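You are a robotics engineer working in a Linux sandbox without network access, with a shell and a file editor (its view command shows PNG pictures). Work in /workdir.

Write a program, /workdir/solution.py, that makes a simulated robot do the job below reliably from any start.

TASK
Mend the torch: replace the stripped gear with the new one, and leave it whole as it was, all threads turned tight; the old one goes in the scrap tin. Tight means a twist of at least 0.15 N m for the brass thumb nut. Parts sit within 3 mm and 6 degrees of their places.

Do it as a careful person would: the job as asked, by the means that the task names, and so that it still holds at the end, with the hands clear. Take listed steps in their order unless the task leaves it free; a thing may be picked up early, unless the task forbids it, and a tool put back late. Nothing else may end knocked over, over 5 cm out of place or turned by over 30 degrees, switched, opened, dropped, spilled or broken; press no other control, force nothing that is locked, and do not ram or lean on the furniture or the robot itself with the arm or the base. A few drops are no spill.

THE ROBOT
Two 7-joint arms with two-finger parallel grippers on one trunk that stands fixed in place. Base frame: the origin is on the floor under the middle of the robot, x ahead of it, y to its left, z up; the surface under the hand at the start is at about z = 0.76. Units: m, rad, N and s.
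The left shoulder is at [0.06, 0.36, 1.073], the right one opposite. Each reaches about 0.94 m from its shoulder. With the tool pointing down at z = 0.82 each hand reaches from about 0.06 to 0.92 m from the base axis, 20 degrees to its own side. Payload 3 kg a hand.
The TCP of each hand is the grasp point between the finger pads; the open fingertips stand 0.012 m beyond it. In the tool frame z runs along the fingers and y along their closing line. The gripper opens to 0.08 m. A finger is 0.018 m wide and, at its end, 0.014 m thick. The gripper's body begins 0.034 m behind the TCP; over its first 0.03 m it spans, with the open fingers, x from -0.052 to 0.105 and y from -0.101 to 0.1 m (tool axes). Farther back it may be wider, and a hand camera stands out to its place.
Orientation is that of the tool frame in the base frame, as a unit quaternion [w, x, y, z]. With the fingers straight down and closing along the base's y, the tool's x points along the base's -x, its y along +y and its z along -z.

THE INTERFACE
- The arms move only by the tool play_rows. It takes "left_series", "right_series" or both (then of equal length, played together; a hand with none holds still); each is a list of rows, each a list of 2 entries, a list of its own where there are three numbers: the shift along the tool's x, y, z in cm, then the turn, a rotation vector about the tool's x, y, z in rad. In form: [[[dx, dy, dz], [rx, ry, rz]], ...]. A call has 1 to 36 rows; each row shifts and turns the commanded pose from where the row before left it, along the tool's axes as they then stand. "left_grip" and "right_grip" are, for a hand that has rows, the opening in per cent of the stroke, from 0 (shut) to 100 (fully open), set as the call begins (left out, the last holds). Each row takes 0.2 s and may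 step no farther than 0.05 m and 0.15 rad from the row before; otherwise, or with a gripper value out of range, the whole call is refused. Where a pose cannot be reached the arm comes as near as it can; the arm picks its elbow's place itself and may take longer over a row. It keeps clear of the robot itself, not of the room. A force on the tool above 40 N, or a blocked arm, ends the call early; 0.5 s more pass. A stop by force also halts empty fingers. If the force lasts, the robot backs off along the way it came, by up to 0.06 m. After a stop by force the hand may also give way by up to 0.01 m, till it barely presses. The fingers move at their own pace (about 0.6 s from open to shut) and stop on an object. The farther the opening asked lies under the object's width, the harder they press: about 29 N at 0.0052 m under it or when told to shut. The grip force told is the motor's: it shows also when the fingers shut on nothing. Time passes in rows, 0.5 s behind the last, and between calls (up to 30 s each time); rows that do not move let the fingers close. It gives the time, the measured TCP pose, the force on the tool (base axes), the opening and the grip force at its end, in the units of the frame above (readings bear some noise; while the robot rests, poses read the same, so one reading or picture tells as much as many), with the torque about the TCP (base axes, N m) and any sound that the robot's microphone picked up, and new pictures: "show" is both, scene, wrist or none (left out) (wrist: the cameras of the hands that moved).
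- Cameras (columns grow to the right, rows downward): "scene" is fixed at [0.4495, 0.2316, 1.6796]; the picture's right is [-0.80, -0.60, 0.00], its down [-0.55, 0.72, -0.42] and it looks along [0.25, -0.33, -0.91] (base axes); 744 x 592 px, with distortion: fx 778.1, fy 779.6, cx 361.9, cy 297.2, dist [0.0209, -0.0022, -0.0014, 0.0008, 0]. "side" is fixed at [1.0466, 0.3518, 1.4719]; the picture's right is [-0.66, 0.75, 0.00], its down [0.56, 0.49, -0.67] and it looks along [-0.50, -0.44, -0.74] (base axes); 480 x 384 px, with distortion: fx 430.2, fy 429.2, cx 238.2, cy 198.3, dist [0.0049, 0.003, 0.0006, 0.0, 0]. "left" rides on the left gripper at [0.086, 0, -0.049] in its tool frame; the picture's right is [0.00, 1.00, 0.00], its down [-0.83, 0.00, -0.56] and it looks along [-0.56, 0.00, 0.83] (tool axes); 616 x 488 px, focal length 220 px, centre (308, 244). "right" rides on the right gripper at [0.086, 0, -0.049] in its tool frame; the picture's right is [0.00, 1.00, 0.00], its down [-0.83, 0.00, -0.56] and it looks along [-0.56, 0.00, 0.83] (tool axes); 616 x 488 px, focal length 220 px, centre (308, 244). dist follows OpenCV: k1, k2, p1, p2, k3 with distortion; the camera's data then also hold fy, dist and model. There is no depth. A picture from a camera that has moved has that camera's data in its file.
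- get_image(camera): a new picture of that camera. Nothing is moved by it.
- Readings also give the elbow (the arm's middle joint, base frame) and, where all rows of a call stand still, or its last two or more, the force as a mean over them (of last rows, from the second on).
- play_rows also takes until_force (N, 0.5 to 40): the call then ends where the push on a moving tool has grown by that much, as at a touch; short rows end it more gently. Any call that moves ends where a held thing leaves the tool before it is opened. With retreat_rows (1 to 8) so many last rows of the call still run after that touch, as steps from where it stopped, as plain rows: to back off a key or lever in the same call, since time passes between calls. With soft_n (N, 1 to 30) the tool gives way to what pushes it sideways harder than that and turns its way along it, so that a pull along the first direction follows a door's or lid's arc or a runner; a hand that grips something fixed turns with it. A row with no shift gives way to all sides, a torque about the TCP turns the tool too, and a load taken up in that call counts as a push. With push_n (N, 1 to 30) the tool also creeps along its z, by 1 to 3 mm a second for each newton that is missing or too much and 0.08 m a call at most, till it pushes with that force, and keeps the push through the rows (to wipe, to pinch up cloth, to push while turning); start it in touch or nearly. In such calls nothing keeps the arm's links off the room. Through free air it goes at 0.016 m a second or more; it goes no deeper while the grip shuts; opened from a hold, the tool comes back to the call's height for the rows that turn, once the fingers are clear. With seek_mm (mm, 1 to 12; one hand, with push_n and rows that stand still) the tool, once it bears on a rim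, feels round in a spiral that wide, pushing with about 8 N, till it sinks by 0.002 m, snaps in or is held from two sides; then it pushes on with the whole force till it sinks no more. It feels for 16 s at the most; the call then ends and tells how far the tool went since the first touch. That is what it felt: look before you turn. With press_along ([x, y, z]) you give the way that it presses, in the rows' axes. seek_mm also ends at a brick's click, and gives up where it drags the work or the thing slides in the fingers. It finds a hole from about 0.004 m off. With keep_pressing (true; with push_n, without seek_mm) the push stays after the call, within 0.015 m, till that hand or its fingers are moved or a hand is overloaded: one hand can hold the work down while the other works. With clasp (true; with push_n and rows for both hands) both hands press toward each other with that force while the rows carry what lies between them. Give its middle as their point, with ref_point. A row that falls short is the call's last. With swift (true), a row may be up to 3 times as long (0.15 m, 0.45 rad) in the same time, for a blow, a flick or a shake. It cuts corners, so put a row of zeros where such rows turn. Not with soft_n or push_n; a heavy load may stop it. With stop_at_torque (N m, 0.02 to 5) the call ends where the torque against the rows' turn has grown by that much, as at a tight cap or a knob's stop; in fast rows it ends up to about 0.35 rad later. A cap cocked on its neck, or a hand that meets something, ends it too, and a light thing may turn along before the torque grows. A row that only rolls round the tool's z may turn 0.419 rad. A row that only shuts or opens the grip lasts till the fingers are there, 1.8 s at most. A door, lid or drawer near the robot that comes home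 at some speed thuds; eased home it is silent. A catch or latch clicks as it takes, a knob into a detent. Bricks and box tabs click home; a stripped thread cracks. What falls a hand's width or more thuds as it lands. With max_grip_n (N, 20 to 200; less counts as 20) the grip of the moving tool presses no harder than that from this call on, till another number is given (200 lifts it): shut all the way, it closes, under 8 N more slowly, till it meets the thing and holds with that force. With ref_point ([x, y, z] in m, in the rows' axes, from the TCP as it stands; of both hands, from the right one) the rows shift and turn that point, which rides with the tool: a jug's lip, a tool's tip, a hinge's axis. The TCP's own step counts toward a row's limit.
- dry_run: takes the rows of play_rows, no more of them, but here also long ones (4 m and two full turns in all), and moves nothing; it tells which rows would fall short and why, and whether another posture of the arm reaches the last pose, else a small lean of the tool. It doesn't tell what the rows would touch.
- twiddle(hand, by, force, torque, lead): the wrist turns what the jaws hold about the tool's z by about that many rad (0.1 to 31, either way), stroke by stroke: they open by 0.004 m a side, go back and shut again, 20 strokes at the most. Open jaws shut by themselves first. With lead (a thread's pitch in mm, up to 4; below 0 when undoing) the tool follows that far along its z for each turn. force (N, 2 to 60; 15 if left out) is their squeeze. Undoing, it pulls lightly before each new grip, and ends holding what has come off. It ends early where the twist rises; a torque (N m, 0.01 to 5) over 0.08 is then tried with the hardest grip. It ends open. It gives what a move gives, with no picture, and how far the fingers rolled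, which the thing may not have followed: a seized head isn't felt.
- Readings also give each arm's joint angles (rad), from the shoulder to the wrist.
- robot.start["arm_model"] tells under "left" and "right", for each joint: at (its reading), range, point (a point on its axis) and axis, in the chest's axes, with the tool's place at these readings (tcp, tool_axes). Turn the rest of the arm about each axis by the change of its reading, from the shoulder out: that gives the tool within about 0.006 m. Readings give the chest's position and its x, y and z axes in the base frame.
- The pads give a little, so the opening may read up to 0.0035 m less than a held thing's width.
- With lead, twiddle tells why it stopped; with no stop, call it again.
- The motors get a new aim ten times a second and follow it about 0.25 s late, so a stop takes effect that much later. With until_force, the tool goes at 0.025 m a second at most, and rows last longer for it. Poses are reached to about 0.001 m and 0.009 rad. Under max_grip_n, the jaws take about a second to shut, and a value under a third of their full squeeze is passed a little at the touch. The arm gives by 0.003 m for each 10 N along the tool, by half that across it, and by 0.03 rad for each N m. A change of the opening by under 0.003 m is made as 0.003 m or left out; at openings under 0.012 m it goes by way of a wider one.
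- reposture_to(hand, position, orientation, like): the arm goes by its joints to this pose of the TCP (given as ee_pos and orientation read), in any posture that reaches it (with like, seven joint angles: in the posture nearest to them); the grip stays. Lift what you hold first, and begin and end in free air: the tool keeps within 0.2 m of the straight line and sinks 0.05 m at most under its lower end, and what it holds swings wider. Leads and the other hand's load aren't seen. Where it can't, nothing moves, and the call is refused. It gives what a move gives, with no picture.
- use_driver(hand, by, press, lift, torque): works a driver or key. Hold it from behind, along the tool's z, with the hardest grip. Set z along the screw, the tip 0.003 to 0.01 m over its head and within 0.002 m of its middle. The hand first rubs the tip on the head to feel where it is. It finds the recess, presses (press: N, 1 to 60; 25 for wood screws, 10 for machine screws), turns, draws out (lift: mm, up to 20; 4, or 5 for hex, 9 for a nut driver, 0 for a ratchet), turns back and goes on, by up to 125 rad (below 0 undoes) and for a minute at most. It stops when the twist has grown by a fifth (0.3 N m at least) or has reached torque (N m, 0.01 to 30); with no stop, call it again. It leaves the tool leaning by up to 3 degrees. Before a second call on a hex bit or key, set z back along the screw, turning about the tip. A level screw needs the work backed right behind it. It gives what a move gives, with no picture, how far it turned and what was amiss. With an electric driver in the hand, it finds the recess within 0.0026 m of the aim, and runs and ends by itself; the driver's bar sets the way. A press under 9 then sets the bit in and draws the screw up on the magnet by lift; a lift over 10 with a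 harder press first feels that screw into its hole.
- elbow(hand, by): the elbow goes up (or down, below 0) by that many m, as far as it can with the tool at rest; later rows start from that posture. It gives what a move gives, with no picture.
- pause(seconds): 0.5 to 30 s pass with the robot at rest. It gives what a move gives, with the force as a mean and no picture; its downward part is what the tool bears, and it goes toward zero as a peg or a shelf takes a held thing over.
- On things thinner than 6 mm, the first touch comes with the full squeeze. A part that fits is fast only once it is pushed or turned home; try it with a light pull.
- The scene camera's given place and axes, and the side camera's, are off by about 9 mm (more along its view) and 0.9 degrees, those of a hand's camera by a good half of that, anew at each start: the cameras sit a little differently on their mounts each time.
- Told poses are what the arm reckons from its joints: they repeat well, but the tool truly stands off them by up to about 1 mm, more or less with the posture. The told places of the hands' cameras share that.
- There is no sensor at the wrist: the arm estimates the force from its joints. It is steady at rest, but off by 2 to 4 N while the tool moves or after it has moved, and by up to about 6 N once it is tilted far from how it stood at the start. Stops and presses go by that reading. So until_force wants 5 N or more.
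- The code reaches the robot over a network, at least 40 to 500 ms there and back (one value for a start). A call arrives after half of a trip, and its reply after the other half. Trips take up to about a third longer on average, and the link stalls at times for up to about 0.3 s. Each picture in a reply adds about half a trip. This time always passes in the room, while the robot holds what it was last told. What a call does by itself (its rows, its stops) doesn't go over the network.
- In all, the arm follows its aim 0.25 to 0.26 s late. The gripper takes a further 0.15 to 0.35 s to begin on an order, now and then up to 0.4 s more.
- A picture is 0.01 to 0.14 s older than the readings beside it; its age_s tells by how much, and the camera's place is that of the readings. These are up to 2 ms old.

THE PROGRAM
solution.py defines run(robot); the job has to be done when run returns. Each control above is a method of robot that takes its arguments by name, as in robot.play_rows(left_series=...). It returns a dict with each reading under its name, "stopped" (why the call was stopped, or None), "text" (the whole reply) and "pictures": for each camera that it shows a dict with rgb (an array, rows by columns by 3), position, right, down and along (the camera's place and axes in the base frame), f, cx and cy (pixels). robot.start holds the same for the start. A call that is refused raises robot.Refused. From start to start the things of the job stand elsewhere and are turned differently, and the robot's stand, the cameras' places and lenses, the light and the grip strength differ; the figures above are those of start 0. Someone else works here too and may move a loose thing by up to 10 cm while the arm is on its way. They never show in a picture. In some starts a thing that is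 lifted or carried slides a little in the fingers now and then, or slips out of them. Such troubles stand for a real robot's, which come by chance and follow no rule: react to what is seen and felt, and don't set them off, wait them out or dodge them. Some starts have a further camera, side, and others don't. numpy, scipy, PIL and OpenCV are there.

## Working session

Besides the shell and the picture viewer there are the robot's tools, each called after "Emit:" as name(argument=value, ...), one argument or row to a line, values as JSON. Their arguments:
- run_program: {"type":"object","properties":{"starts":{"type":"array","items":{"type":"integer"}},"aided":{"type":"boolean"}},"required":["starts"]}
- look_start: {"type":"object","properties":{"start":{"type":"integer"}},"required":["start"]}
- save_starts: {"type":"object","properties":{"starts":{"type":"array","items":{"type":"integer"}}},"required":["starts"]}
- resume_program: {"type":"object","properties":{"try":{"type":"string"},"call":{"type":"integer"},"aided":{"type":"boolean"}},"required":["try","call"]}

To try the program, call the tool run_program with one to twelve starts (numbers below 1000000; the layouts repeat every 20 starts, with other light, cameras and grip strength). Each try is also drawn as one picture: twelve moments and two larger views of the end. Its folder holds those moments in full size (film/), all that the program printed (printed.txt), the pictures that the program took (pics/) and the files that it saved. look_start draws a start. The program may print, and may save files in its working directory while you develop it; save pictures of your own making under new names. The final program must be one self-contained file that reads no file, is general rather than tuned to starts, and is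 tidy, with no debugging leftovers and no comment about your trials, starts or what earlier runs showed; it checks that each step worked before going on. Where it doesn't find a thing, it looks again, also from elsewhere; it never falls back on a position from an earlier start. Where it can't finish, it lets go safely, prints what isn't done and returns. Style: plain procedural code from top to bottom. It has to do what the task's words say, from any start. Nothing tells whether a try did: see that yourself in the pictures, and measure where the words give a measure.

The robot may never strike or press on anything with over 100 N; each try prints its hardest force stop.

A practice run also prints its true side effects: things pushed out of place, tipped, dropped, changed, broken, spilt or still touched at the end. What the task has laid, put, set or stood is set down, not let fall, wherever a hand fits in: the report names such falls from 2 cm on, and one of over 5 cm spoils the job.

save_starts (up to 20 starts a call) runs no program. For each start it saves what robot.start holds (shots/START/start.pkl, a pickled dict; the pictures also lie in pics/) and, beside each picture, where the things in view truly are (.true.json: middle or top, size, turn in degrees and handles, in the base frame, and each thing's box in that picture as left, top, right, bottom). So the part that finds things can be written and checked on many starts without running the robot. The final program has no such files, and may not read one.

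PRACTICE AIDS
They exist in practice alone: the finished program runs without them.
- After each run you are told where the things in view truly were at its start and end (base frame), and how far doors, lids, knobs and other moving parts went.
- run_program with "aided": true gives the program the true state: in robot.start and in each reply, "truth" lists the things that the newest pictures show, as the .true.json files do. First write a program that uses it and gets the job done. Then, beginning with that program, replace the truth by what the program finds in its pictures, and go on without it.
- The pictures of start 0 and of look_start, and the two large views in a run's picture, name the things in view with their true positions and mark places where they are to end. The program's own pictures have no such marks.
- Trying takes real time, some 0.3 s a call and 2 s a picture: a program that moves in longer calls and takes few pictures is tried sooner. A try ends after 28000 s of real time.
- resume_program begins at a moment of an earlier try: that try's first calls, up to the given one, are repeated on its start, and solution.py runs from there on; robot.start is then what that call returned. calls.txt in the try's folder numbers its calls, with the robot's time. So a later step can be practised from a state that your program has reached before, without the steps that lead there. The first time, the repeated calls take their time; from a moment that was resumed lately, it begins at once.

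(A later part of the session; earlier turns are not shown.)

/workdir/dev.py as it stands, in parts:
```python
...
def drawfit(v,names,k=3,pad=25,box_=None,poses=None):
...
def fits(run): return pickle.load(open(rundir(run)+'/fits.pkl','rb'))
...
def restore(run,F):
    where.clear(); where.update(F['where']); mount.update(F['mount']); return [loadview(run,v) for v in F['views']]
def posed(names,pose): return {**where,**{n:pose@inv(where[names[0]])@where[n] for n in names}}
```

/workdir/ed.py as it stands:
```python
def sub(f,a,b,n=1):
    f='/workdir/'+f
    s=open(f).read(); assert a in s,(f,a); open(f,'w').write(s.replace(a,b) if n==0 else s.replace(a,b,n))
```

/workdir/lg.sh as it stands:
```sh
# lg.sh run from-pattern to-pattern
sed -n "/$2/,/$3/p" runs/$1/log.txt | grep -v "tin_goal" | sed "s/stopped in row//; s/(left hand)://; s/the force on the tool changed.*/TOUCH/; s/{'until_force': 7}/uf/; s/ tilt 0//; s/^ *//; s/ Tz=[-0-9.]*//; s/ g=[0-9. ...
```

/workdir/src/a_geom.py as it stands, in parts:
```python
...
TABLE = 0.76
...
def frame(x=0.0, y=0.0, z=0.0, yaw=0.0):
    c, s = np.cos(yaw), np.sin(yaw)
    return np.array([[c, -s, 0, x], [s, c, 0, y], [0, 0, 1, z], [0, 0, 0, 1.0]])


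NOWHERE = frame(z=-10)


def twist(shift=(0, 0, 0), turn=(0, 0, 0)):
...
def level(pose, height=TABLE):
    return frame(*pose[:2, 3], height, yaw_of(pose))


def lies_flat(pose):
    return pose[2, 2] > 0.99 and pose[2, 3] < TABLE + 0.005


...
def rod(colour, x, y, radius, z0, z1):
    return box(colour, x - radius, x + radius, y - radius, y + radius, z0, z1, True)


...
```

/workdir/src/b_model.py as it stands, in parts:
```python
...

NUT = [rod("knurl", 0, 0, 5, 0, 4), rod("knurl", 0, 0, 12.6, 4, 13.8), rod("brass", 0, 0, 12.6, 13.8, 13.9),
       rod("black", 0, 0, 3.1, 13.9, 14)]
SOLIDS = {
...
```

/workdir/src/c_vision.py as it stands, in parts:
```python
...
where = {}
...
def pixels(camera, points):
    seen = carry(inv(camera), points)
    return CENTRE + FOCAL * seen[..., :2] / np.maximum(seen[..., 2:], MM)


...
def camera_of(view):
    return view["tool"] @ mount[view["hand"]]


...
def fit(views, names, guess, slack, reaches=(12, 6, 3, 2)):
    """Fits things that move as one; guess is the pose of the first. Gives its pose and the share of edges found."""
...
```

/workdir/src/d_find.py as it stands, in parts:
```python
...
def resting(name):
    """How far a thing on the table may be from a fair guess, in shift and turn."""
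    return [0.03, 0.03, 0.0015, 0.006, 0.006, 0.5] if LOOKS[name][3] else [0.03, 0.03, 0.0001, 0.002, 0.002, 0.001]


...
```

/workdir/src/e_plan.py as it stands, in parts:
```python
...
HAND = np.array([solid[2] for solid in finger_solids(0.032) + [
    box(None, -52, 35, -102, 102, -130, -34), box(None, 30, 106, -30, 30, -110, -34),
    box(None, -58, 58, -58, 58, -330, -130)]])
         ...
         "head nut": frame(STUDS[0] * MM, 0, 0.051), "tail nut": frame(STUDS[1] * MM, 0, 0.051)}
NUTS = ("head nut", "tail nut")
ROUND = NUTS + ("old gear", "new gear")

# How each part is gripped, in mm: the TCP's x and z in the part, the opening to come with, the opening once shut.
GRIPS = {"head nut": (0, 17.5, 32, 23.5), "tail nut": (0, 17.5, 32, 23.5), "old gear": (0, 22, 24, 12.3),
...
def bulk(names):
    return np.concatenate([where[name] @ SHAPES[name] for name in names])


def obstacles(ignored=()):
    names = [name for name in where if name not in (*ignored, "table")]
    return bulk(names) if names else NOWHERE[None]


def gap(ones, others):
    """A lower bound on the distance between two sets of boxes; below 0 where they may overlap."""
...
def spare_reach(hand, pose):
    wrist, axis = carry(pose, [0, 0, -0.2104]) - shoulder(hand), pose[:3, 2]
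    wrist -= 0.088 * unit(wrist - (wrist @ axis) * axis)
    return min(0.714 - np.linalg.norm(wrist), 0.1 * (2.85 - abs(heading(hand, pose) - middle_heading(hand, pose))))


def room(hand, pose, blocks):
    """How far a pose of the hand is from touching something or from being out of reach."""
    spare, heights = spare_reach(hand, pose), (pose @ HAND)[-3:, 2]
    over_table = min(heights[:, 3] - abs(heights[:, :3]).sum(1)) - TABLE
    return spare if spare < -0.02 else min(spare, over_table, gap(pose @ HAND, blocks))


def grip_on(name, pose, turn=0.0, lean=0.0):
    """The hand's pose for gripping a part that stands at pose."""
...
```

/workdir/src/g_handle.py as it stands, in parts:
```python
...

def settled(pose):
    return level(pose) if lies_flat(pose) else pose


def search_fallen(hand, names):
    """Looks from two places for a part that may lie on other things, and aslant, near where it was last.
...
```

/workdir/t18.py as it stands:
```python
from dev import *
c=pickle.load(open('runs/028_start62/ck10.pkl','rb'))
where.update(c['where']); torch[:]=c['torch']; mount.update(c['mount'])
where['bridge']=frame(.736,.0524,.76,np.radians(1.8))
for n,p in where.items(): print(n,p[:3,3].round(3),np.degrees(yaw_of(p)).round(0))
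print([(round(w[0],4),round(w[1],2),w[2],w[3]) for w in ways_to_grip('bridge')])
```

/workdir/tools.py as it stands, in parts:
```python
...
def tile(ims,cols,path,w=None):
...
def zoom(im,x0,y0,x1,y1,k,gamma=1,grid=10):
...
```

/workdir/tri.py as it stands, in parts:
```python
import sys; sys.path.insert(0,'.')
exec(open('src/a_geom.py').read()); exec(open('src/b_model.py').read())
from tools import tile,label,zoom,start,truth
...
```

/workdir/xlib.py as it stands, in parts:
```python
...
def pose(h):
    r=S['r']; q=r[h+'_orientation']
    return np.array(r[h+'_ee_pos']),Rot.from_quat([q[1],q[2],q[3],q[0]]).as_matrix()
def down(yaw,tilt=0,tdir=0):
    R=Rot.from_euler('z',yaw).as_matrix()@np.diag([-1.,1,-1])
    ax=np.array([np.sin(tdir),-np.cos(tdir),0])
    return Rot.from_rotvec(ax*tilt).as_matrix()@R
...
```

```bash
cd /workdir && cat >> t18.py <<'E'
for lean in np.arange(-.9,.5,.1):
  out=[]
  for turn in (0,np.pi):
    g=grip_on('bridge',where['bridge'],turn,lean)
    r={n:round(gap(g@HAND,bulk([n]))*1e3,1) for n in where if n not in('bridge','table')}
    r['reach']=round(spare_reach('left',g)*1e3,1); r['room']=round(room('left',g,obstacles(['bridge']))*1e3,1)
    out.append({k:float(v) for k,v in r.items() if v<12})
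  print(round(lean,2),out)
E
OMP_NUM_THREADS=1 python3 t18.py | tail -15; cat ed.py; python3 - <<'E'
import glob
print(glob.glob('/workdir/start0/pics/*'))
E
```

```text
[(np.float64(-0.0077), np.float64(0.0), 'left', 0), (np.float64(-0.0077), np.float64(0.0), 'right', 0), (np.float64(-0.0062), np.float64(3.14), 'left', -0.7), (np.float64(-0.0062), np.float64(3.14), 'right', -0.7), (np.float64(-0.0095), np.float64(0.0), 'left', 0.3), (np.float64(-0.0095), np.float64(0.0), 'right', 0.3), (np.float64(-0.0105), np.float64(3.14), 'left', -0.5), (np.float64(-0.0105), np.float64(3.14), 'right', -0.5), (np.float64(-0.0282), np.float64(0.0), 'left', -0.3), (np.float64(-0.0315), np.float64(3.14), 'right', -0.3)]
-0.9 [{'leaflet': -40.0, 'reach': -134.3, 'room': -134.3}, {'body': -22.3, 'old gear': -1.3, 'tin': -18.4, 'new gear': -13.1, 'room': -22.3}]
-0.8 [{'leaflet': -45.6, 'reach': -113.9, 'room': -113.9}, {'body': -11.3, 'old gear': -1.3, 'tin': -12.1, 'new gear': -10.0, 'room': -12.1}]
-0.7 [{'leaflet': -51.1, 'reach': -92.9, 'room': -92.9}, {'body': -0.5, 'old gear': 4.1, 'tin': -5.8, 'new gear': -4.5, 'room': -5.8}]
-0.6 [{'leaflet': -56.4, 'reach': -71.4, 'room': -71.4}, {'body': 9.7, 'old gear': 10.4, 'leaflet': 1.2, 'tin': 0.6, 'new gear': 1.8, 'room': 0.6}]
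-0.5 [{'leaflet': -64.2, 'reach': -49.7, 'room': -49.7}, {'leaflet': -10.0, 'tin': 6.8, 'new gear': 8.0, 'room': -10.0}]
-0.4 [{'leaflet': -58.6, 'reach': -28.0, 'room': -28.0}, {'leaflet': -20.8, 'room': -20.8}]
-0.3 [{'leaflet': -28.0, 'reach': -6.5, 'room': -28.0}, {'leaflet': -31.0, 'room': -31.0}]
-0.2 [{'leaflet': -18.3, 'room': -18.3}, {'leaflet': -40.7, 'room': -40.7}]
-0.1 [{'body': 8.2, 'leaflet': -13.1, 'room': -13.1}, {'leaflet': -49.6, 'room': -49.6}]
-0.0 [{'body': 3.6, 'leaflet': -7.6, 'room': -7.6}, {'leaflet': -41.5, 'room': -41.5}]
0.1 [{'body': -3.4, 'leaflet': -1.3, 'room': -3.4}, {'leaflet': -29.1, 'room': -29.1}]
0.2 [{'body': -8.8, 'leaflet': 5.3, 'room': -8.8}, {'leaflet': -16.8, 'room': -16.8}]
0.3 [{'body': -9.4, 'room': -9.4}, {'leaflet': -28.0, 'reach': -6.5, 'room': -28.0}]
0.4 [{'body': -9.4, 'tail nut': 9.4, 'room': -9.4}, {'leaflet': -58.6, 'reach': -28.0, 'room': -28.0}]
def sub(f,a,b,n=1):
    f='/workdir/'+f
    s=open(f).read(); assert a in s,(f,a); open(f,'w').write(s.replace(a,b) if n==0 else s.replace(a,b,n))
['/workdir/start0/pics/000_scene.png', '/workdir/start0/pics/000_left.json', '/workdir/start0/pics/000_left.png', '/workdir/start0/pics/000_scene.json', '/workdir/start0/pics/000_right.png', '/workdir/start0/pics/000_side.json', '/workdir/start0/pics/000_right.json', '/workdir/start0/pics/000_side.png']
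```

View /workdir/runs/028_start61/film.png

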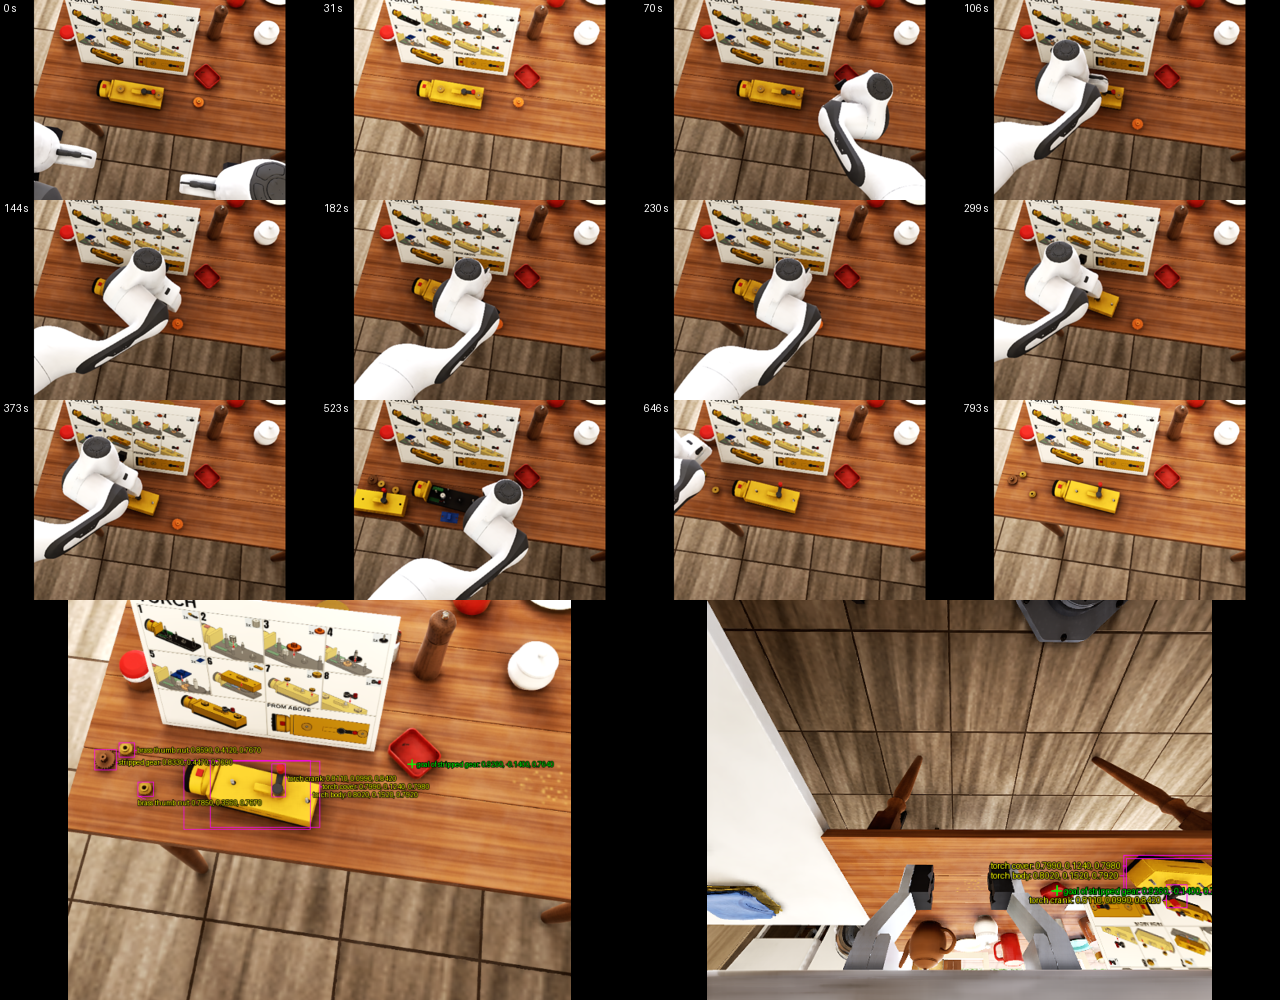

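```bash
cd /workdir && bash lg.sh 028_start61 "> screw_on head" "bring_near" 210 | grep -v "^fit.*head nut q=0.[0-4]" | head -60
```

```text
> screw_on head nut
> pick head nut
> grasp left head nut
#310 [636] l n=20 0.032 (817.4 405.7 827.3 y-119.9) F=[0.9, -0.8, 1.4] w=0.0324 
fit@311 head nut q=0.96 (818.7 406.6 760.0 y-119.7) d=[-0.1 0.8 0. -0. -0.1 0. ] err [ 0.7 -0.4 0. ] 
fit@311 head nut q=0.96 (818.7 406.6 760.0 y-119.7) d=[-0.1 0.8 0. -0. -0.1 -0. ] err [ 0.7 -0.4 0. ] 
#312 [638] l n=3 (817.9 406.8 806.9 y-119.3) F=[1.8, -1.8, 1.2] w=0.0324 
#313 [640] l n=8 uf (819.0 406.7 778.6 y-120.0) F=[0.5, -0.3, 1.6] w=0.0324 
#314 [642] l n=1 0 g36 (819.0 406.6 778.4 y-120.0) F=[0.4, -0.5, 1.3] w=0.023 
< grasp True 9s
> lift left head nut
#315 [643] l n=5 (819.2 406.4 798.1 y-119.9) F=[1.0, -1.6, -2.7] w=0.023 
look@316 held head nut err [ 0.1 0.4 -0.5] w=0.023
< lift True 4s
> insert head nut (-59.5 0.0 57.2 y169.2)
#317 [646] l n=31 (819.4 406.5 860.3 y-120.0) F=[1.0, -2.5, -0.5] w=0.0066 STOP: 4 the held thing left the tool; the commanded pose is now the measured one 
look@318 held head nut err [-40.2 -4.8 81.8] tilt 180 w=0.0004
fit@318 body q=0.81 (799.7 125.1 759.8 y-96.0) d=[ 0.7 0.2 -0.2 0. -1.4 7.3] err [ 0.5 -0.1 -0.2] -0.0
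fit@318 body q=0.81 (799.6 125.1 759.8 y-96.0) d=[ 0.7 0.2 -0.2 0.1 -1.4 7. ] err [ 0.4 -0. -0.2] -0.0
#320 [660] l n=56 uf (805.3 182.9 865.8 y72.8) F=[1.4, 0.2, 0.3] w=0.0004 
look@321 held head nut err [ 2.9 -163.8 87.6] w=0.0004
fit@321 body q=0.99 (799.4 126.8 760.2 y-96.3) d=[-1.6 -0.4 0.4 0.2 5.3 -5.5] err [0.4 1.6 0.3] -0.3
#322 [662] l n=1 0.032 (805.2 182.9 865.8 y72.5) F=[0.9, 0.9, 1.1] w=0.0324 
#323 [663] l n=2 (805.2 183.4 895.7 y72.5) F=[0.5, -2.7, 1.0] w=0.0324 
#325 [665] l n=4 (734.4 181.7 916.0 y72.4) F=[2.3, -1.0, 0.9] w=0.0324 
fit@326 head nut q=0.61 (811.1 218.5 801.5 y70.9) d=[ 2.7 5.9 -9.9 -131.6 443.3 -1.8] err [ 8.1 -129.5 41.5] 
fit@326 head nut q=0.96 (829.6 217.0 798.5 y70.8) d=[ 3.7 -2.7 -12.9 -109.6 556.1 -0.9] err [ 26.6 -131. 38.5] 
fit@326 head nut q=1.00 (815.3 218.7 799.7 y69.8) d=[ -5.5 -1.1 -13.9 -194.5 485.7 -0.5] err [ 12.3 -129.3 39.7] 
#327 [676] l n=14 (712.5 183.6 1000.2 y-0.1) F=[0.9, -1.6, 0.1] w=0.0324 
> search [view] [head nut]
< search [(805.1 349.5 760.0 y-0.0), 0.8681] 0s
< insert False 31s
> pick head nut
> bring_near head nut (805.1 349.5 760.0 y-0.0)
```

```bash
cd /workdir && grep -n "free_spot\|< search\|> bring_near\|^> " runs/028_start61/log.txt | cut -c1-170 | tail -42; bash lg.sh 028_start61 "> bring_near head" "ZZZ" 170 | head -50
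```

```text
223:  < free_spot [0.0100, (742.3 367.8 760.0 y-90.0)] 1s
224:  > free_spot left bridge (791.5 127.6 760.4 y-103.2)
225:  < free_spot [0.0094, (847.4 387.7 760.0 y-150.0)] 1s
226:  > free_spot left old gear (931.4 -140.1 758.9 y48.2)
227:  < free_spot [0.0073, (817.4 447.8 760.0 y-150.0)] 2s
230:    > free_spot left tail nut (773.8 50.5 852.6 y62.5)
231:    < free_spot [0.0064, (802.3 347.8 760.0 y-90.0)] 2s
242:> slide_torch (793.5 127.6 760.7 y-103.6) 0.0080
245:> take_nut_off head nut
336:  > free_spot left cover (795.9 126.6 760.1 y-97.4)
337:  < free_spot [0.0100, (802.3 327.8 760.0 y0.0)] 1s
338:  > free_spot left bridge (795.9 126.6 760.1 y-97.4)
339:  < free_spot [0.0049, (727.1 127.9 760.0 y180.0)] 1s
340:  > free_spot left old gear (931.4 -140.1 758.9 y48.2)
341:  < free_spot [0.0100, (757.4 407.8 760.0 y-60.0)] 2s
344:    > free_spot left head nut (803.1 185.6 852.3 y72.3)
345:    < free_spot [0.0100, (817.4 407.8 760.0 y60.0)] 1s
356:> take_out cover
374:    > free_spot left cover (795.9 126.6 760.1 y-97.4)
375:    < free_spot [0.0058, (742.4 387.8 760.0 y-90.0)] 1s
386:> take_out bridge
404:    > free_spot left bridge (797.3 126.2 760.3 y-97.4)
405:    < free_spot [0.0060, (727.1 127.9 760.0 y180.0)] 1s
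416:> take_old_gear_out
435:    > free_spot left old gear (931.4 -140.1 758.9 y48.2)
436:    < free_spot [0.0056, (832.4 447.8 760.0 y-120.0)] 2s
447:> mount_part new gear
493:> mount_part bridge
539:> mount_part cover
589:> swing_crank 1.6500
610:> screw_on head nut
724:      < search [(805.1 349.5 760.0 y-0.0), 0.8681] 0s
728:    > bring_near head nut (805.1 349.5 760.0 y-0.0)
729:      > free_spot left head nut (805.1 349.5 760.0 y-0.0) 4.7124 0 []
730:      < free_spot [0.0100, (772.4 387.8 760.0 y0.0)] 0s
867:      < search [(927.0 196.6 760.0 y0.0), 0.5556] 4s
870:      < search [(925.0 235.2 760.0 y-0.0), 0.6250] 4s
873:      < search [(925.0 79.7 760.0 y-0.0), 0.7071] 4s
876:      < search [(923.3 208.5 760.0 y0.0), 0.6364] 5s
879:      < search [(924.0 68.4 760.0 y-0.0), 0.4537] 4s
882:      < search [(927.3 178.0 760.0 y-0.0), 0.5556] 4s
886:    > bring_near head nut (925.0 79.7 760.0 y-0.0)
> bring_near head nut (805.1 349.5 760.0 y-0.0)
> free_spot left head nut (805.1 349.5 760.0 y-0.0) 4.7124 0 []
< free_spot [0.0100, (772.4 387.8 760.0 y0.0)] 0s
> grasp left head nut 4.7124 0
#329 [682] l n=20 0.032 (804.4 347.8 826.5 y-89.8) F=[0.2, -1.0, 1.3] w=0.0324 
fit@330 head nut q=1.00 (803.4 347.0 760.0 y-0.0) d=[-1.6 -2.5 0. -0. 0. -0. ] err [ 0.4 -1. 0. ] 
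fit@330 head nut q=1.00 (803.4 347.0 760.0 y-0.0) d=[-1.7 -2.5 0. -0. 0. -0. ] err [ 0.4 -1. 0. ] 
#331 [685] l n=3 (802.1 347.3 808.0 y-89.8) F=[1.4, -0.5, 2.1] w=0.0324 
#332 [687] l n=8 uf (804.6 347.1 777.7 y-90.2) F=[0.4, -0.7, 2.0] w=0.0324 
#333 [688] l n=1 0 g36 (804.5 347.2 777.4 y-90.2) F=[0.3, -0.7, 1.9] w=0.0242 
< grasp True 9s
> lift left head nut
#334 [690] l n=5 (804.3 347.1 797.3 y-90.2) F=[1.8, -0.9, -2.0] w=0.0242 
look@335 held head nut err [-0.5 0.1 -0.2] w=0.0242
fit@335 head nut q=0.64 (803.6 347.1 780.1 y-0.1) d=[ 0.1 -0. 0.3 0.1 9. -0. ] err [-0.4 0.1 0.1] 
< lift True 4s
> set_down left head nut (772.4 387.8 760.0 y0.0)
#336 [693] l n=6 (772.5 388.0 806.7 y-90.2) F=[1.7, -0.9, 0.6] w=0.0242 
look@337 held head nut err [-0.6 -0.3 0.8] tilt 1 w=0.0242
fit@337 head nut q=0.40 (772.5 387.7 789.4 y-0.1) d=[ 0. 0. -0.4 -0.1 7.4 -0. ] err [-0.5 -0.3 0.4] tilt 1
#338 [696] l n=8 uf (773.4 387.9 777.4 y-90.2) F=[-1.0, -2.4, 6.7] w=0.0242 
#339 [698] l n=1 0.032 (773.3 387.9 777.4 y-90.2) F=[0.5, -2.2, 2.2] w=0.032 
#340 [700] l n=5 (773.2 387.6 825.3 y-90.2) F=[0.8, -1.1, -1.6] w=0.032 
< set_down True 9s
< bring_near True 22s
> grasp left head nut
#341 [702] l n=9 0.032 (772.2 387.5 827.9 y-44.9) F=[-0.1, -1.4, 1.0] w=0.032 
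fit@342 head nut q=1.00 (774.1 388.0 760.0 y-45.0) d=[ 1. 1.5 0. 0. -0.1 -0. ] err [1.1 0. 0. ] 
fit@342 head nut q=1.00 (774.1 388.0 760.0 y-45.0) d=[ 1. 1.5 0. 0. -0.1 -0. ] err [ 1.1 -0. 0. ] 
#343 [704] l n=3 (773.4 387.8 807.6 y-45.0) F=[1.2, -0.7, 2.7] w=0.032 
#344 [707] l n=8 uf (774.0 388.1 776.7 y-45.0) F=[0.6, -0.4, 2.0] w=0.032 
#345 [708] l n=1 0 g36 (774.0 388.3 776.6 y-45.0) F=[1.0, -0.7, 1.9] w=0.0242 
< grasp True 7s
> lift left head nut
#346 [710] l n=5 (774.1 388.5 796.2 y-45.0) F=[0.6, -1.5, -1.1] w=0.0242 
look@347 held head nut err [ 0.6 -0.6 0. ] w=0.0242
fit@347 head nut q=0.82 (774.6 388.4 780.3 y-45.0) d=[ 0. 0. 0.3 -0.2 0.4 -0. ] err [ 0.6 -0.6 0.3] 
< lift True 4s
> insert head nut (-59.5 0.0 57.2 y169.1)
#348 [714] l n=21 (789.5 291.4 864.0 y11.0) F=[1.7, -0.9, 0.5] w=0.0012 STOP: 12 the held thing left the tool; the commanded pose is now the measured one 
look@349 held head nut err [ 5.3 -63.7 87.9] tilt 180 w=0.0012
fit@349 body q=0.96 (799.8 126.2 759.9 y-96.4) d=[ 0.5 0.4 -0.1 0.6 2.7 -1.3] err [ 0.8 1.1 -0. ] -0.4
fit@349 body q=0.96 (799.8 126.3 759.9 y-96.4) d=[ 0.5 0.4 -0.1 0.6 2.7 -1.2] err [ 0.8 1.1 -0. ] -0.4
#350 [722] l n=28 uf (806.1 184.8 863.8 y72.9) F=[0.5, -0.5, 1.3] w=0.0012 
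look@351 held head nut err [ 21.6 -170.4 88. ] tilt 180 w=0.0012
fit@351 body q=0.98 (799.4 127.0 760.1 y-96.3) d=[-0.7 -0.5 0.2 0.1 2.2 1.1] err [0.4 1.8 0.2] -0.3
#352 [724] l n=1 0.032 (806.1 184.6 864.1 y72.8) F=[0.5, -0.7, 1.5] w=0.032 
#353 [725] l n=2 (805.7 184.0 893.8 y72.8) F=[0.0, -1.3, -0.8] w=0.032 
#355 [728] l n=4 (735.5 184.2 913.9 y72.8) F=[0.4, 0.1, 0.1] w=0.032 
fit@356 head nut q=0.12 (805.4 200.7 818.3 y73.1) d=[ 14. 5.6 -5.2 -75.1 -128.6 -0.4] err [ 20.4 -155.3 58.3] tilt 180
```

```bash
cd /workdir && for d in runs/0*_start*; do [ -f $d/log.txt ] && grep -H -A1 "left the tool" $d/log.txt | sed 's/the held thing.*//; s/log.txt//; s/  */ /g' | cut -c1-150; done; ls -d runs/0*_start* | sed 's/_start.*//' | uniq -c | tr '\n' ' '
```

```text
runs/016_start32/: #131 [294] l n=17 (716.6 297.3 869.1 y81.6) F=[-0.4, -2.6, 0.0] Tz=-0.03 w=0.0 g=29.3 STOP: stopped in row 9 (left hand): 
runs/016_start32/- look@132 held head nut err [ 0.9 24.4 92.1] tilt 0 w=0.0
runs/016_start35/: #229 [460] l n=16 (716.2 171.3 855.0 y-34.4) F=[1.3, 0.4, 2.4] Tz=0.03 w=0.0 g=25.9 STOP: stopped in row 9 (left hand): 
runs/016_start35/- look@230 held bridge err [14. 1.1 73.6] -10.6 tilt 0 w=0.0
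--
runs/016_start35/: #240 [479] l n=14 (751.8 64.9 852.9 y-88.9) F=[0.3, 0.0, 2.0] Tz=0.28 w=0.0066 g=0.0 STOP: stopped in row 6 (left hand): 
runs/016_start35/- look@241 held old gear err [ -4.5 -31.3 61.1] tilt 15 w=0.0
runs/017_start35/: #240 [480] l n=14 (753.0 70.4 853.5 y-88.8) F=[0.7, 1.5, 0.4] Tz=0.21 w=0.0007 g=0.1 STOP: stopped in row 6 (left hand): 
runs/017_start35/- look@241 held old gear err [-19.5 -13.1 60.3] tilt 14 w=0.0
runs/018_start43/: #458 [888] l n=1 {'show': 'wrist'} (578.7 357.3 796.6 y-45.0) F=[-0.2, -1.2, 0.8] Tz=0.1 w=0.0 g=30.3 STOP: stopped in row 1 (left 
runs/018_start43/- look@458 held tail nut err [ 0.6 0.1 19.8] tilt 0 w=0.0
runs/018_start47/: #455 [974] l n=5 (713.9 139.6 798.3 y-0.3) F=[0.2, -1.2, -1.7] Tz=0.12 w=0.0166 g=0.0 STOP: stopped in row 5 (left hand): 
runs/018_start47/- look@456 held tail nut err [ 0.6 -0.5 20.9] tilt 0 w=0.0
runs/018_start49/: #301 [629] l n=18 (743.3 322.6 893.6 y-4.5) F=[0.0, 0.3, 0.3] Tz=0.04 w=0.0 g=30.1 STOP: stopped in row 4 (left hand): 
runs/018_start49/- > find left body
runs/018_start54/: #219 [454] l n=18 (753.8 93.5 853.6 y-88.9) F=[-2.1, -0.3, -0.5] Tz=0.09 w=0.0 g=33.3 STOP: stopped in row 11 (left hand): 
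runs/018_start54/- look@220 held bridge err [ 0.2 -30.8 73. ] 7.9 tilt 0 w=0.0
--
runs/018_start54/: #307 [612] l n=5 (797.5 449.2 834.7 y-29.8) F=[-0.1, -0.3, -1.8] Tz=-0.05 w=0.0 g=12.5 STOP: stopped in row 5 (left hand): 
runs/018_start54/- look@308 held cover err [ 1.3 -0.8 20.6] 0.1 tilt 0 w=0.0
runs/028_start61/: #317 [646] l n=31 (819.4 406.5 860.3 y-120.0) F=[1.0, -2.5, -0.5] Tz=-0.27 w=0.0066 g=0.0 STOP: stopped in row 4 (left hand): 
runs/028_start61/- > find left body
--
runs/028_start61/: #348 [714] l n=21 (789.5 291.4 864.0 y11.0) F=[1.7, -0.9, 0.5] Tz=-0.1 w=0.0012 g=0.0 STOP: stopped in row 12 (left hand): 
runs/028_start61/- > find left body
runs/028_start65/: #215 [439] l n=13 (578.9 48.2 812.5 y0.0) F=[1.2, 0.2, 1.4] Tz=-0.02 w=0.0038 g=0.0 STOP: stopped in row 13 (left hand): 
runs/028_start65/- look@216 held bridge err [-1.2 -0. 30.6] 5.0 tilt 0 w=0.0
runs/028_start69/: #251 [550] l n=12 (708.7 61.1 853.1 y-97.8) F=[-1.3, 1.6, 1.7] Tz=0.09 w=0.0056 g=0.1 STOP: stopped in row 7 (left hand): 
runs/028_start69/- > find left body
--
runs/028_start69/: #650 [1282] r n=12 (715.7 -57.3 836.8 y39.5) F=[2.2, 1.3, 0.1] Tz=0.01 w=0.0 g=11.0 STOP: stopped in row 3 (right hand): 
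runs/028_start69/- look@651 held old gear err [ 9.7 3.1 54.7] tilt 0 w=0.0
      1 runs/002       1 runs/003       1 runs/004       1 runs/005       1 runs/006       1 runs/007       1 runs/008       6 runs/009       1 runs/010       2 runs/011      10 runs/012       3 runs/013      10 runs/014       3 runs/015      12 runs/016       1 runs/017      12 runs/018       1 runs/019       1 runs/020       1 runs/021       1 runs/022      12 runs/023       1 runs/024       1 runs/025       1 runs/026       1 runs/027      12 runs/028 
```

```bash
cd /workdir && cat > t19.py <<'E'
from dev import *
run='028_start61'
ims=[]
for c in (330,342,337):
    F=[F for F in fits(run) if F['views'][-1]['call']==c][0]
    v=restore(run,F)[-1]
    print([(o['name'],o['centre'],o.get('tilt')) for o in v['truth'] if 'nut' in o['name']])
    u=pixels(camera_of(v),np.array([.859,.411,.767])).astype(int)
    ims.append(zoom(v['rgb'],u[0]-50,u[1]-40,u[0]+50,u[1]+40,5,.8,0))
    u=pixels(camera_of(v),F['pose'][:3,3]).astype(int)
    ims.append(zoom(v['rgb'],u[0]-50,u[1]-40,u[0]+50,u[1]+40,5,.8,0))
tile(ims,2,'v/a.png')
E
OMP_NUM_THREADS=1 python3 t19.py; cat tools.py | head -40
```

```text
[('brass thumb nut', [0.859, 0.412, 0.767], 180), ('brass thumb nut', [0.803, 0.348, 0.767], 0)]
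[('brass thumb nut', [0.859, 0.412, 0.767], 180), ('brass thumb nut', [0.773, 0.388, 0.767], 0)]
[('brass thumb nut', [0.859, 0.412, 0.767], 180), ('brass thumb nut', [0.773, 0.388, 0.796], 1)]
import numpy as np, cv2, json, pickle, glob, os
from PIL import Image
def start(i): return pickle.load(open(f'/workdir/shots/{i}/start.pkl','rb'))
def truth(i):
    d={}
    for f in glob.glob(f'/workdir/shots/{i}/pics/*.true.json'):
        for o in json.load(open(f))['things']:
            n=o['name']
            if n in d and n=='brass thumb nut' and d[n]['centre']!=o['centre']: n+='2'
            d[n]=o
    return d
def loadpic(path):
    c=json.load(open(path[:-4]+'.json'))
    for k in ('position','right','down','along','dist'):
        if k in c: c[k]=np.array(c[k],float)
    c['rgb']=np.array(Image.open(path).convert('RGB'))
    return c
def proj(c,P):
    P=np.asarray(P,float)-c['position']
    z=P@c['along']; x=P@c['right']/z; y=P@c['down']/z
    if 'dist' in c:
        k1,k2,p1,p2,k3=c['dist']; r=x*x+y*y; g=1+k1*r+k2*r*r+k3*r**3
        x,y=x*g+2*p1*x*y+p2*(r+2*x*x), y*g+p1*(r+2*y*y)+2*p2*x*y
    return np.stack([c['cx']+c['f']*x,c['cy']+c.get('fy',c['f'])*y],-1)
def ray(c,uv):
    uv=np.asarray(uv,float)
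    x=(uv[...,0]-c['cx'])/c['f']; y=(uv[...,1]-c['cy'])/c.get('fy',c['f'])
    if 'dist' in c:
        k1,k2,p1,p2,k3=c['dist']; x0,y0=x,y
        for _ in range(5):
            r=x*x+y*y; g=1+k1*r+k2*r*r+k3*r**3
            x,y=(x0-2*p1*x*y-p2*(r+2*x*x))/g,(y0-p1*(r+2*y*y)-2*p2*x*y)/g
    return x[...,None]*c['right']+y[...,None]*c['down']+c['along']
def onz(c,uv,z):
    d=ray(c,uv); return c['position']+d*((z-c['position'][2])/d[...,2])[...,None]
def ortho(c,o,ex,ey,nx,ny):
    gx,gy=np.meshgrid(np.arange(nx),np.arange(ny))
    P=np.asarray(o)+gx[...,None]*np.asarray(ex)+gy[...,None]*np.asarray(ey)
    uv=proj(c,P).astype(np.float32)
    return cv2.remap(c['rgb'],uv[...,0],uv[...,1],cv2.INTER_CUBIC)
```

View /workdir/v/a.png

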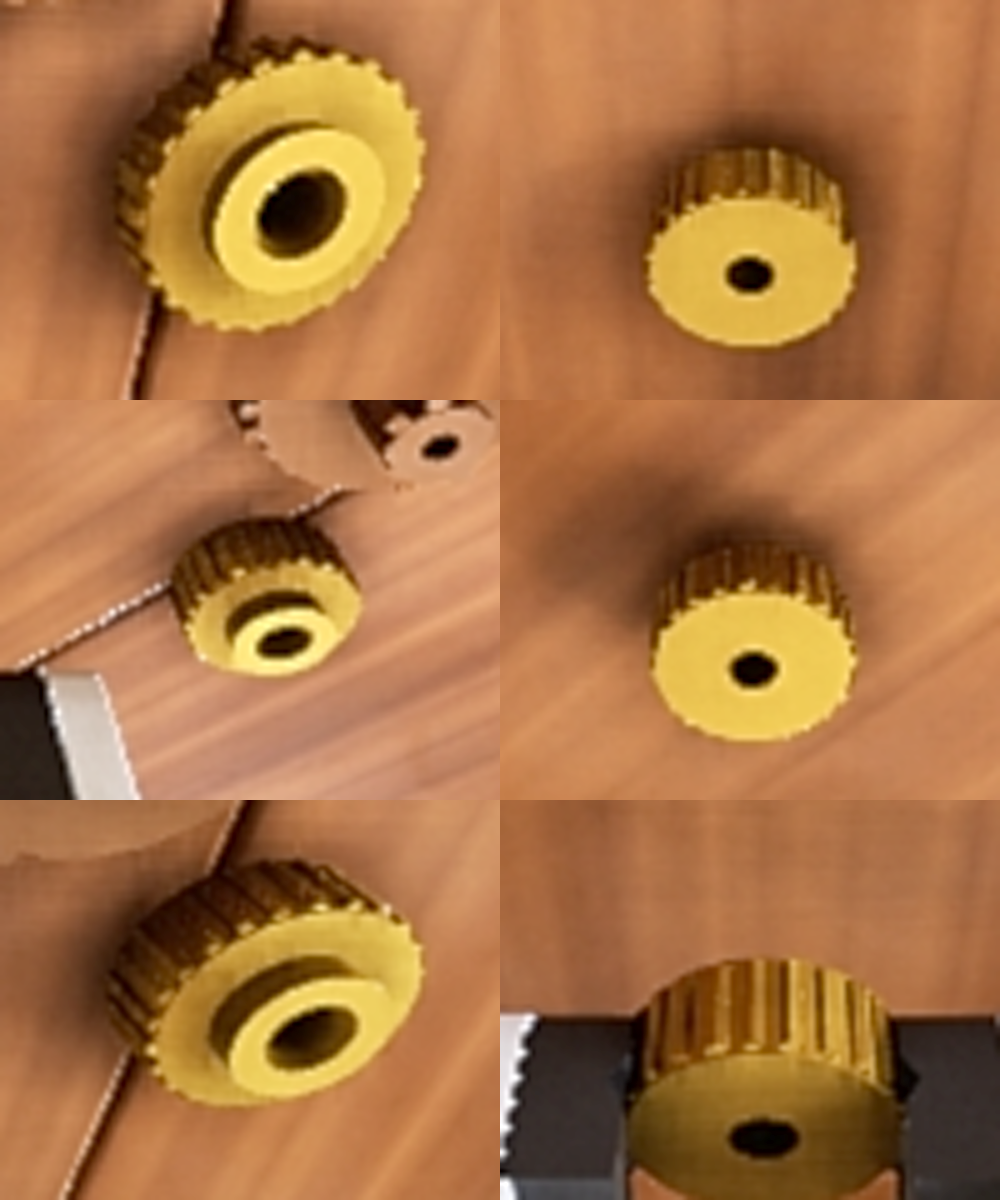

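```bash
cd /workdir && cp -r src src_028 && python3 - <<'E'
from ed import sub
sub('src/a_geom.py','''def lies_flat(pose):
    return pose[2, 2] > 0.99 and pose[2, 3] < TABLE + 0.005
''','''def same_side_up(pose, other):
    """Turns a nut's pose over, where it lies, if the other pose is upside down."""
    return pose @ OVER if other[2, 2] < 0 else pose


def upright(pose):
    return same_side_up(pose, pose)


def lies_flat(pose):
    return abs(pose[2, 2]) > 0.99 and upright(pose)[2, 3] < TABLE + 0.005


def settled(pose):
    return same_side_up(level(pose), pose) if lies_flat(pose) else pose
''')
sub('src/a_geom.py','''NOWHERE = frame(z=-10)
''','''NOWHERE = frame(z=-10)
OVER = frame(z=0.014) @ np.diag([1.0, -1, -1, 1])
''')
sub('src/g_handle.py','''def settled(pose):
    return level(pose) if lies_flat(pose) else pose


''','')
sub('src/b_model.py','''NUT = [rod("knurl", 0, 0, 5, 0, 4), rod("knurl", 0, 0, 12.6, 4, 13.8), rod("brass", 0, 0, 12.6, 13.8, 13.9),
       rod("black", 0, 0, 3.1, 13.9, 14)]''','''NUTS = ("head nut", "tail nut")
NUT = [rod("black", 0, 0, 3.7, 0, 0.1), rod("brass", 0, 0, 7, 0.1, 0.2), rod("knurl", 0, 0, 7, 0.2, 3.9),
       rod("brass", 0, 0, 12.6, 3.9, 4), rod("knurl", 0, 0, 12.6, 4, 13.8), rod("brass", 0, 0, 12.6, 13.8, 13.9),
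       rod("black", 0, 0, 3.1, 13.9, 14)]''')
sub('src/e_plan.py','NUTS = ("head nut", "tail nut")\n','')
E
cat > t20.py <<'E'
from dev import *
run='028_start61'
ims=[]
for c in (330,342,337,326,328,347):
    Fs=[F for F in fits(run) if F['views'][-1]['call']==c]
    if not Fs: continue
    v=restore(run,Fs[0])[-1]
    where.pop('tail nut')
    for g in (frame(.859,.412,.76),frame(.859,.412,.76)@OVER):
        p,s=fit([v],['head nut'],g,resting('head nut'),(6,3,2))
        print(c,p[:3,3]*1e3,s)
        ims.append(cv2.resize(drawfit(v,['head nut'],k=5,pad=8,poses=posed(['head nut'],p)),(330,300)) )
tile(ims,4,'v/a.png')
E
OMP_NUM_THREADS=1 python3 t20.py
```

```text
330 [858.03 412.94 759.98] 0.8596491228070176
330 [859.83 412.08 774.02] 0.9512195121951219
342 [854.95 413.57 760.  ] 0.7948717948717948
342 [860.46 412.17 774.01] 0.9661016949152542
337 [856.34 414.32 759.98] 0.7592592592592593
337 [859.96 411.89 774.01] 0.9487179487179487
326 [857.89 409.27 760.  ] 1.0
326 [859. 412. 774.] 0.0
347 [853.98 413.66 760.  ] 0.6888888888888889
347 [860.57 411.93 774.01] 0.9696969696969697
```

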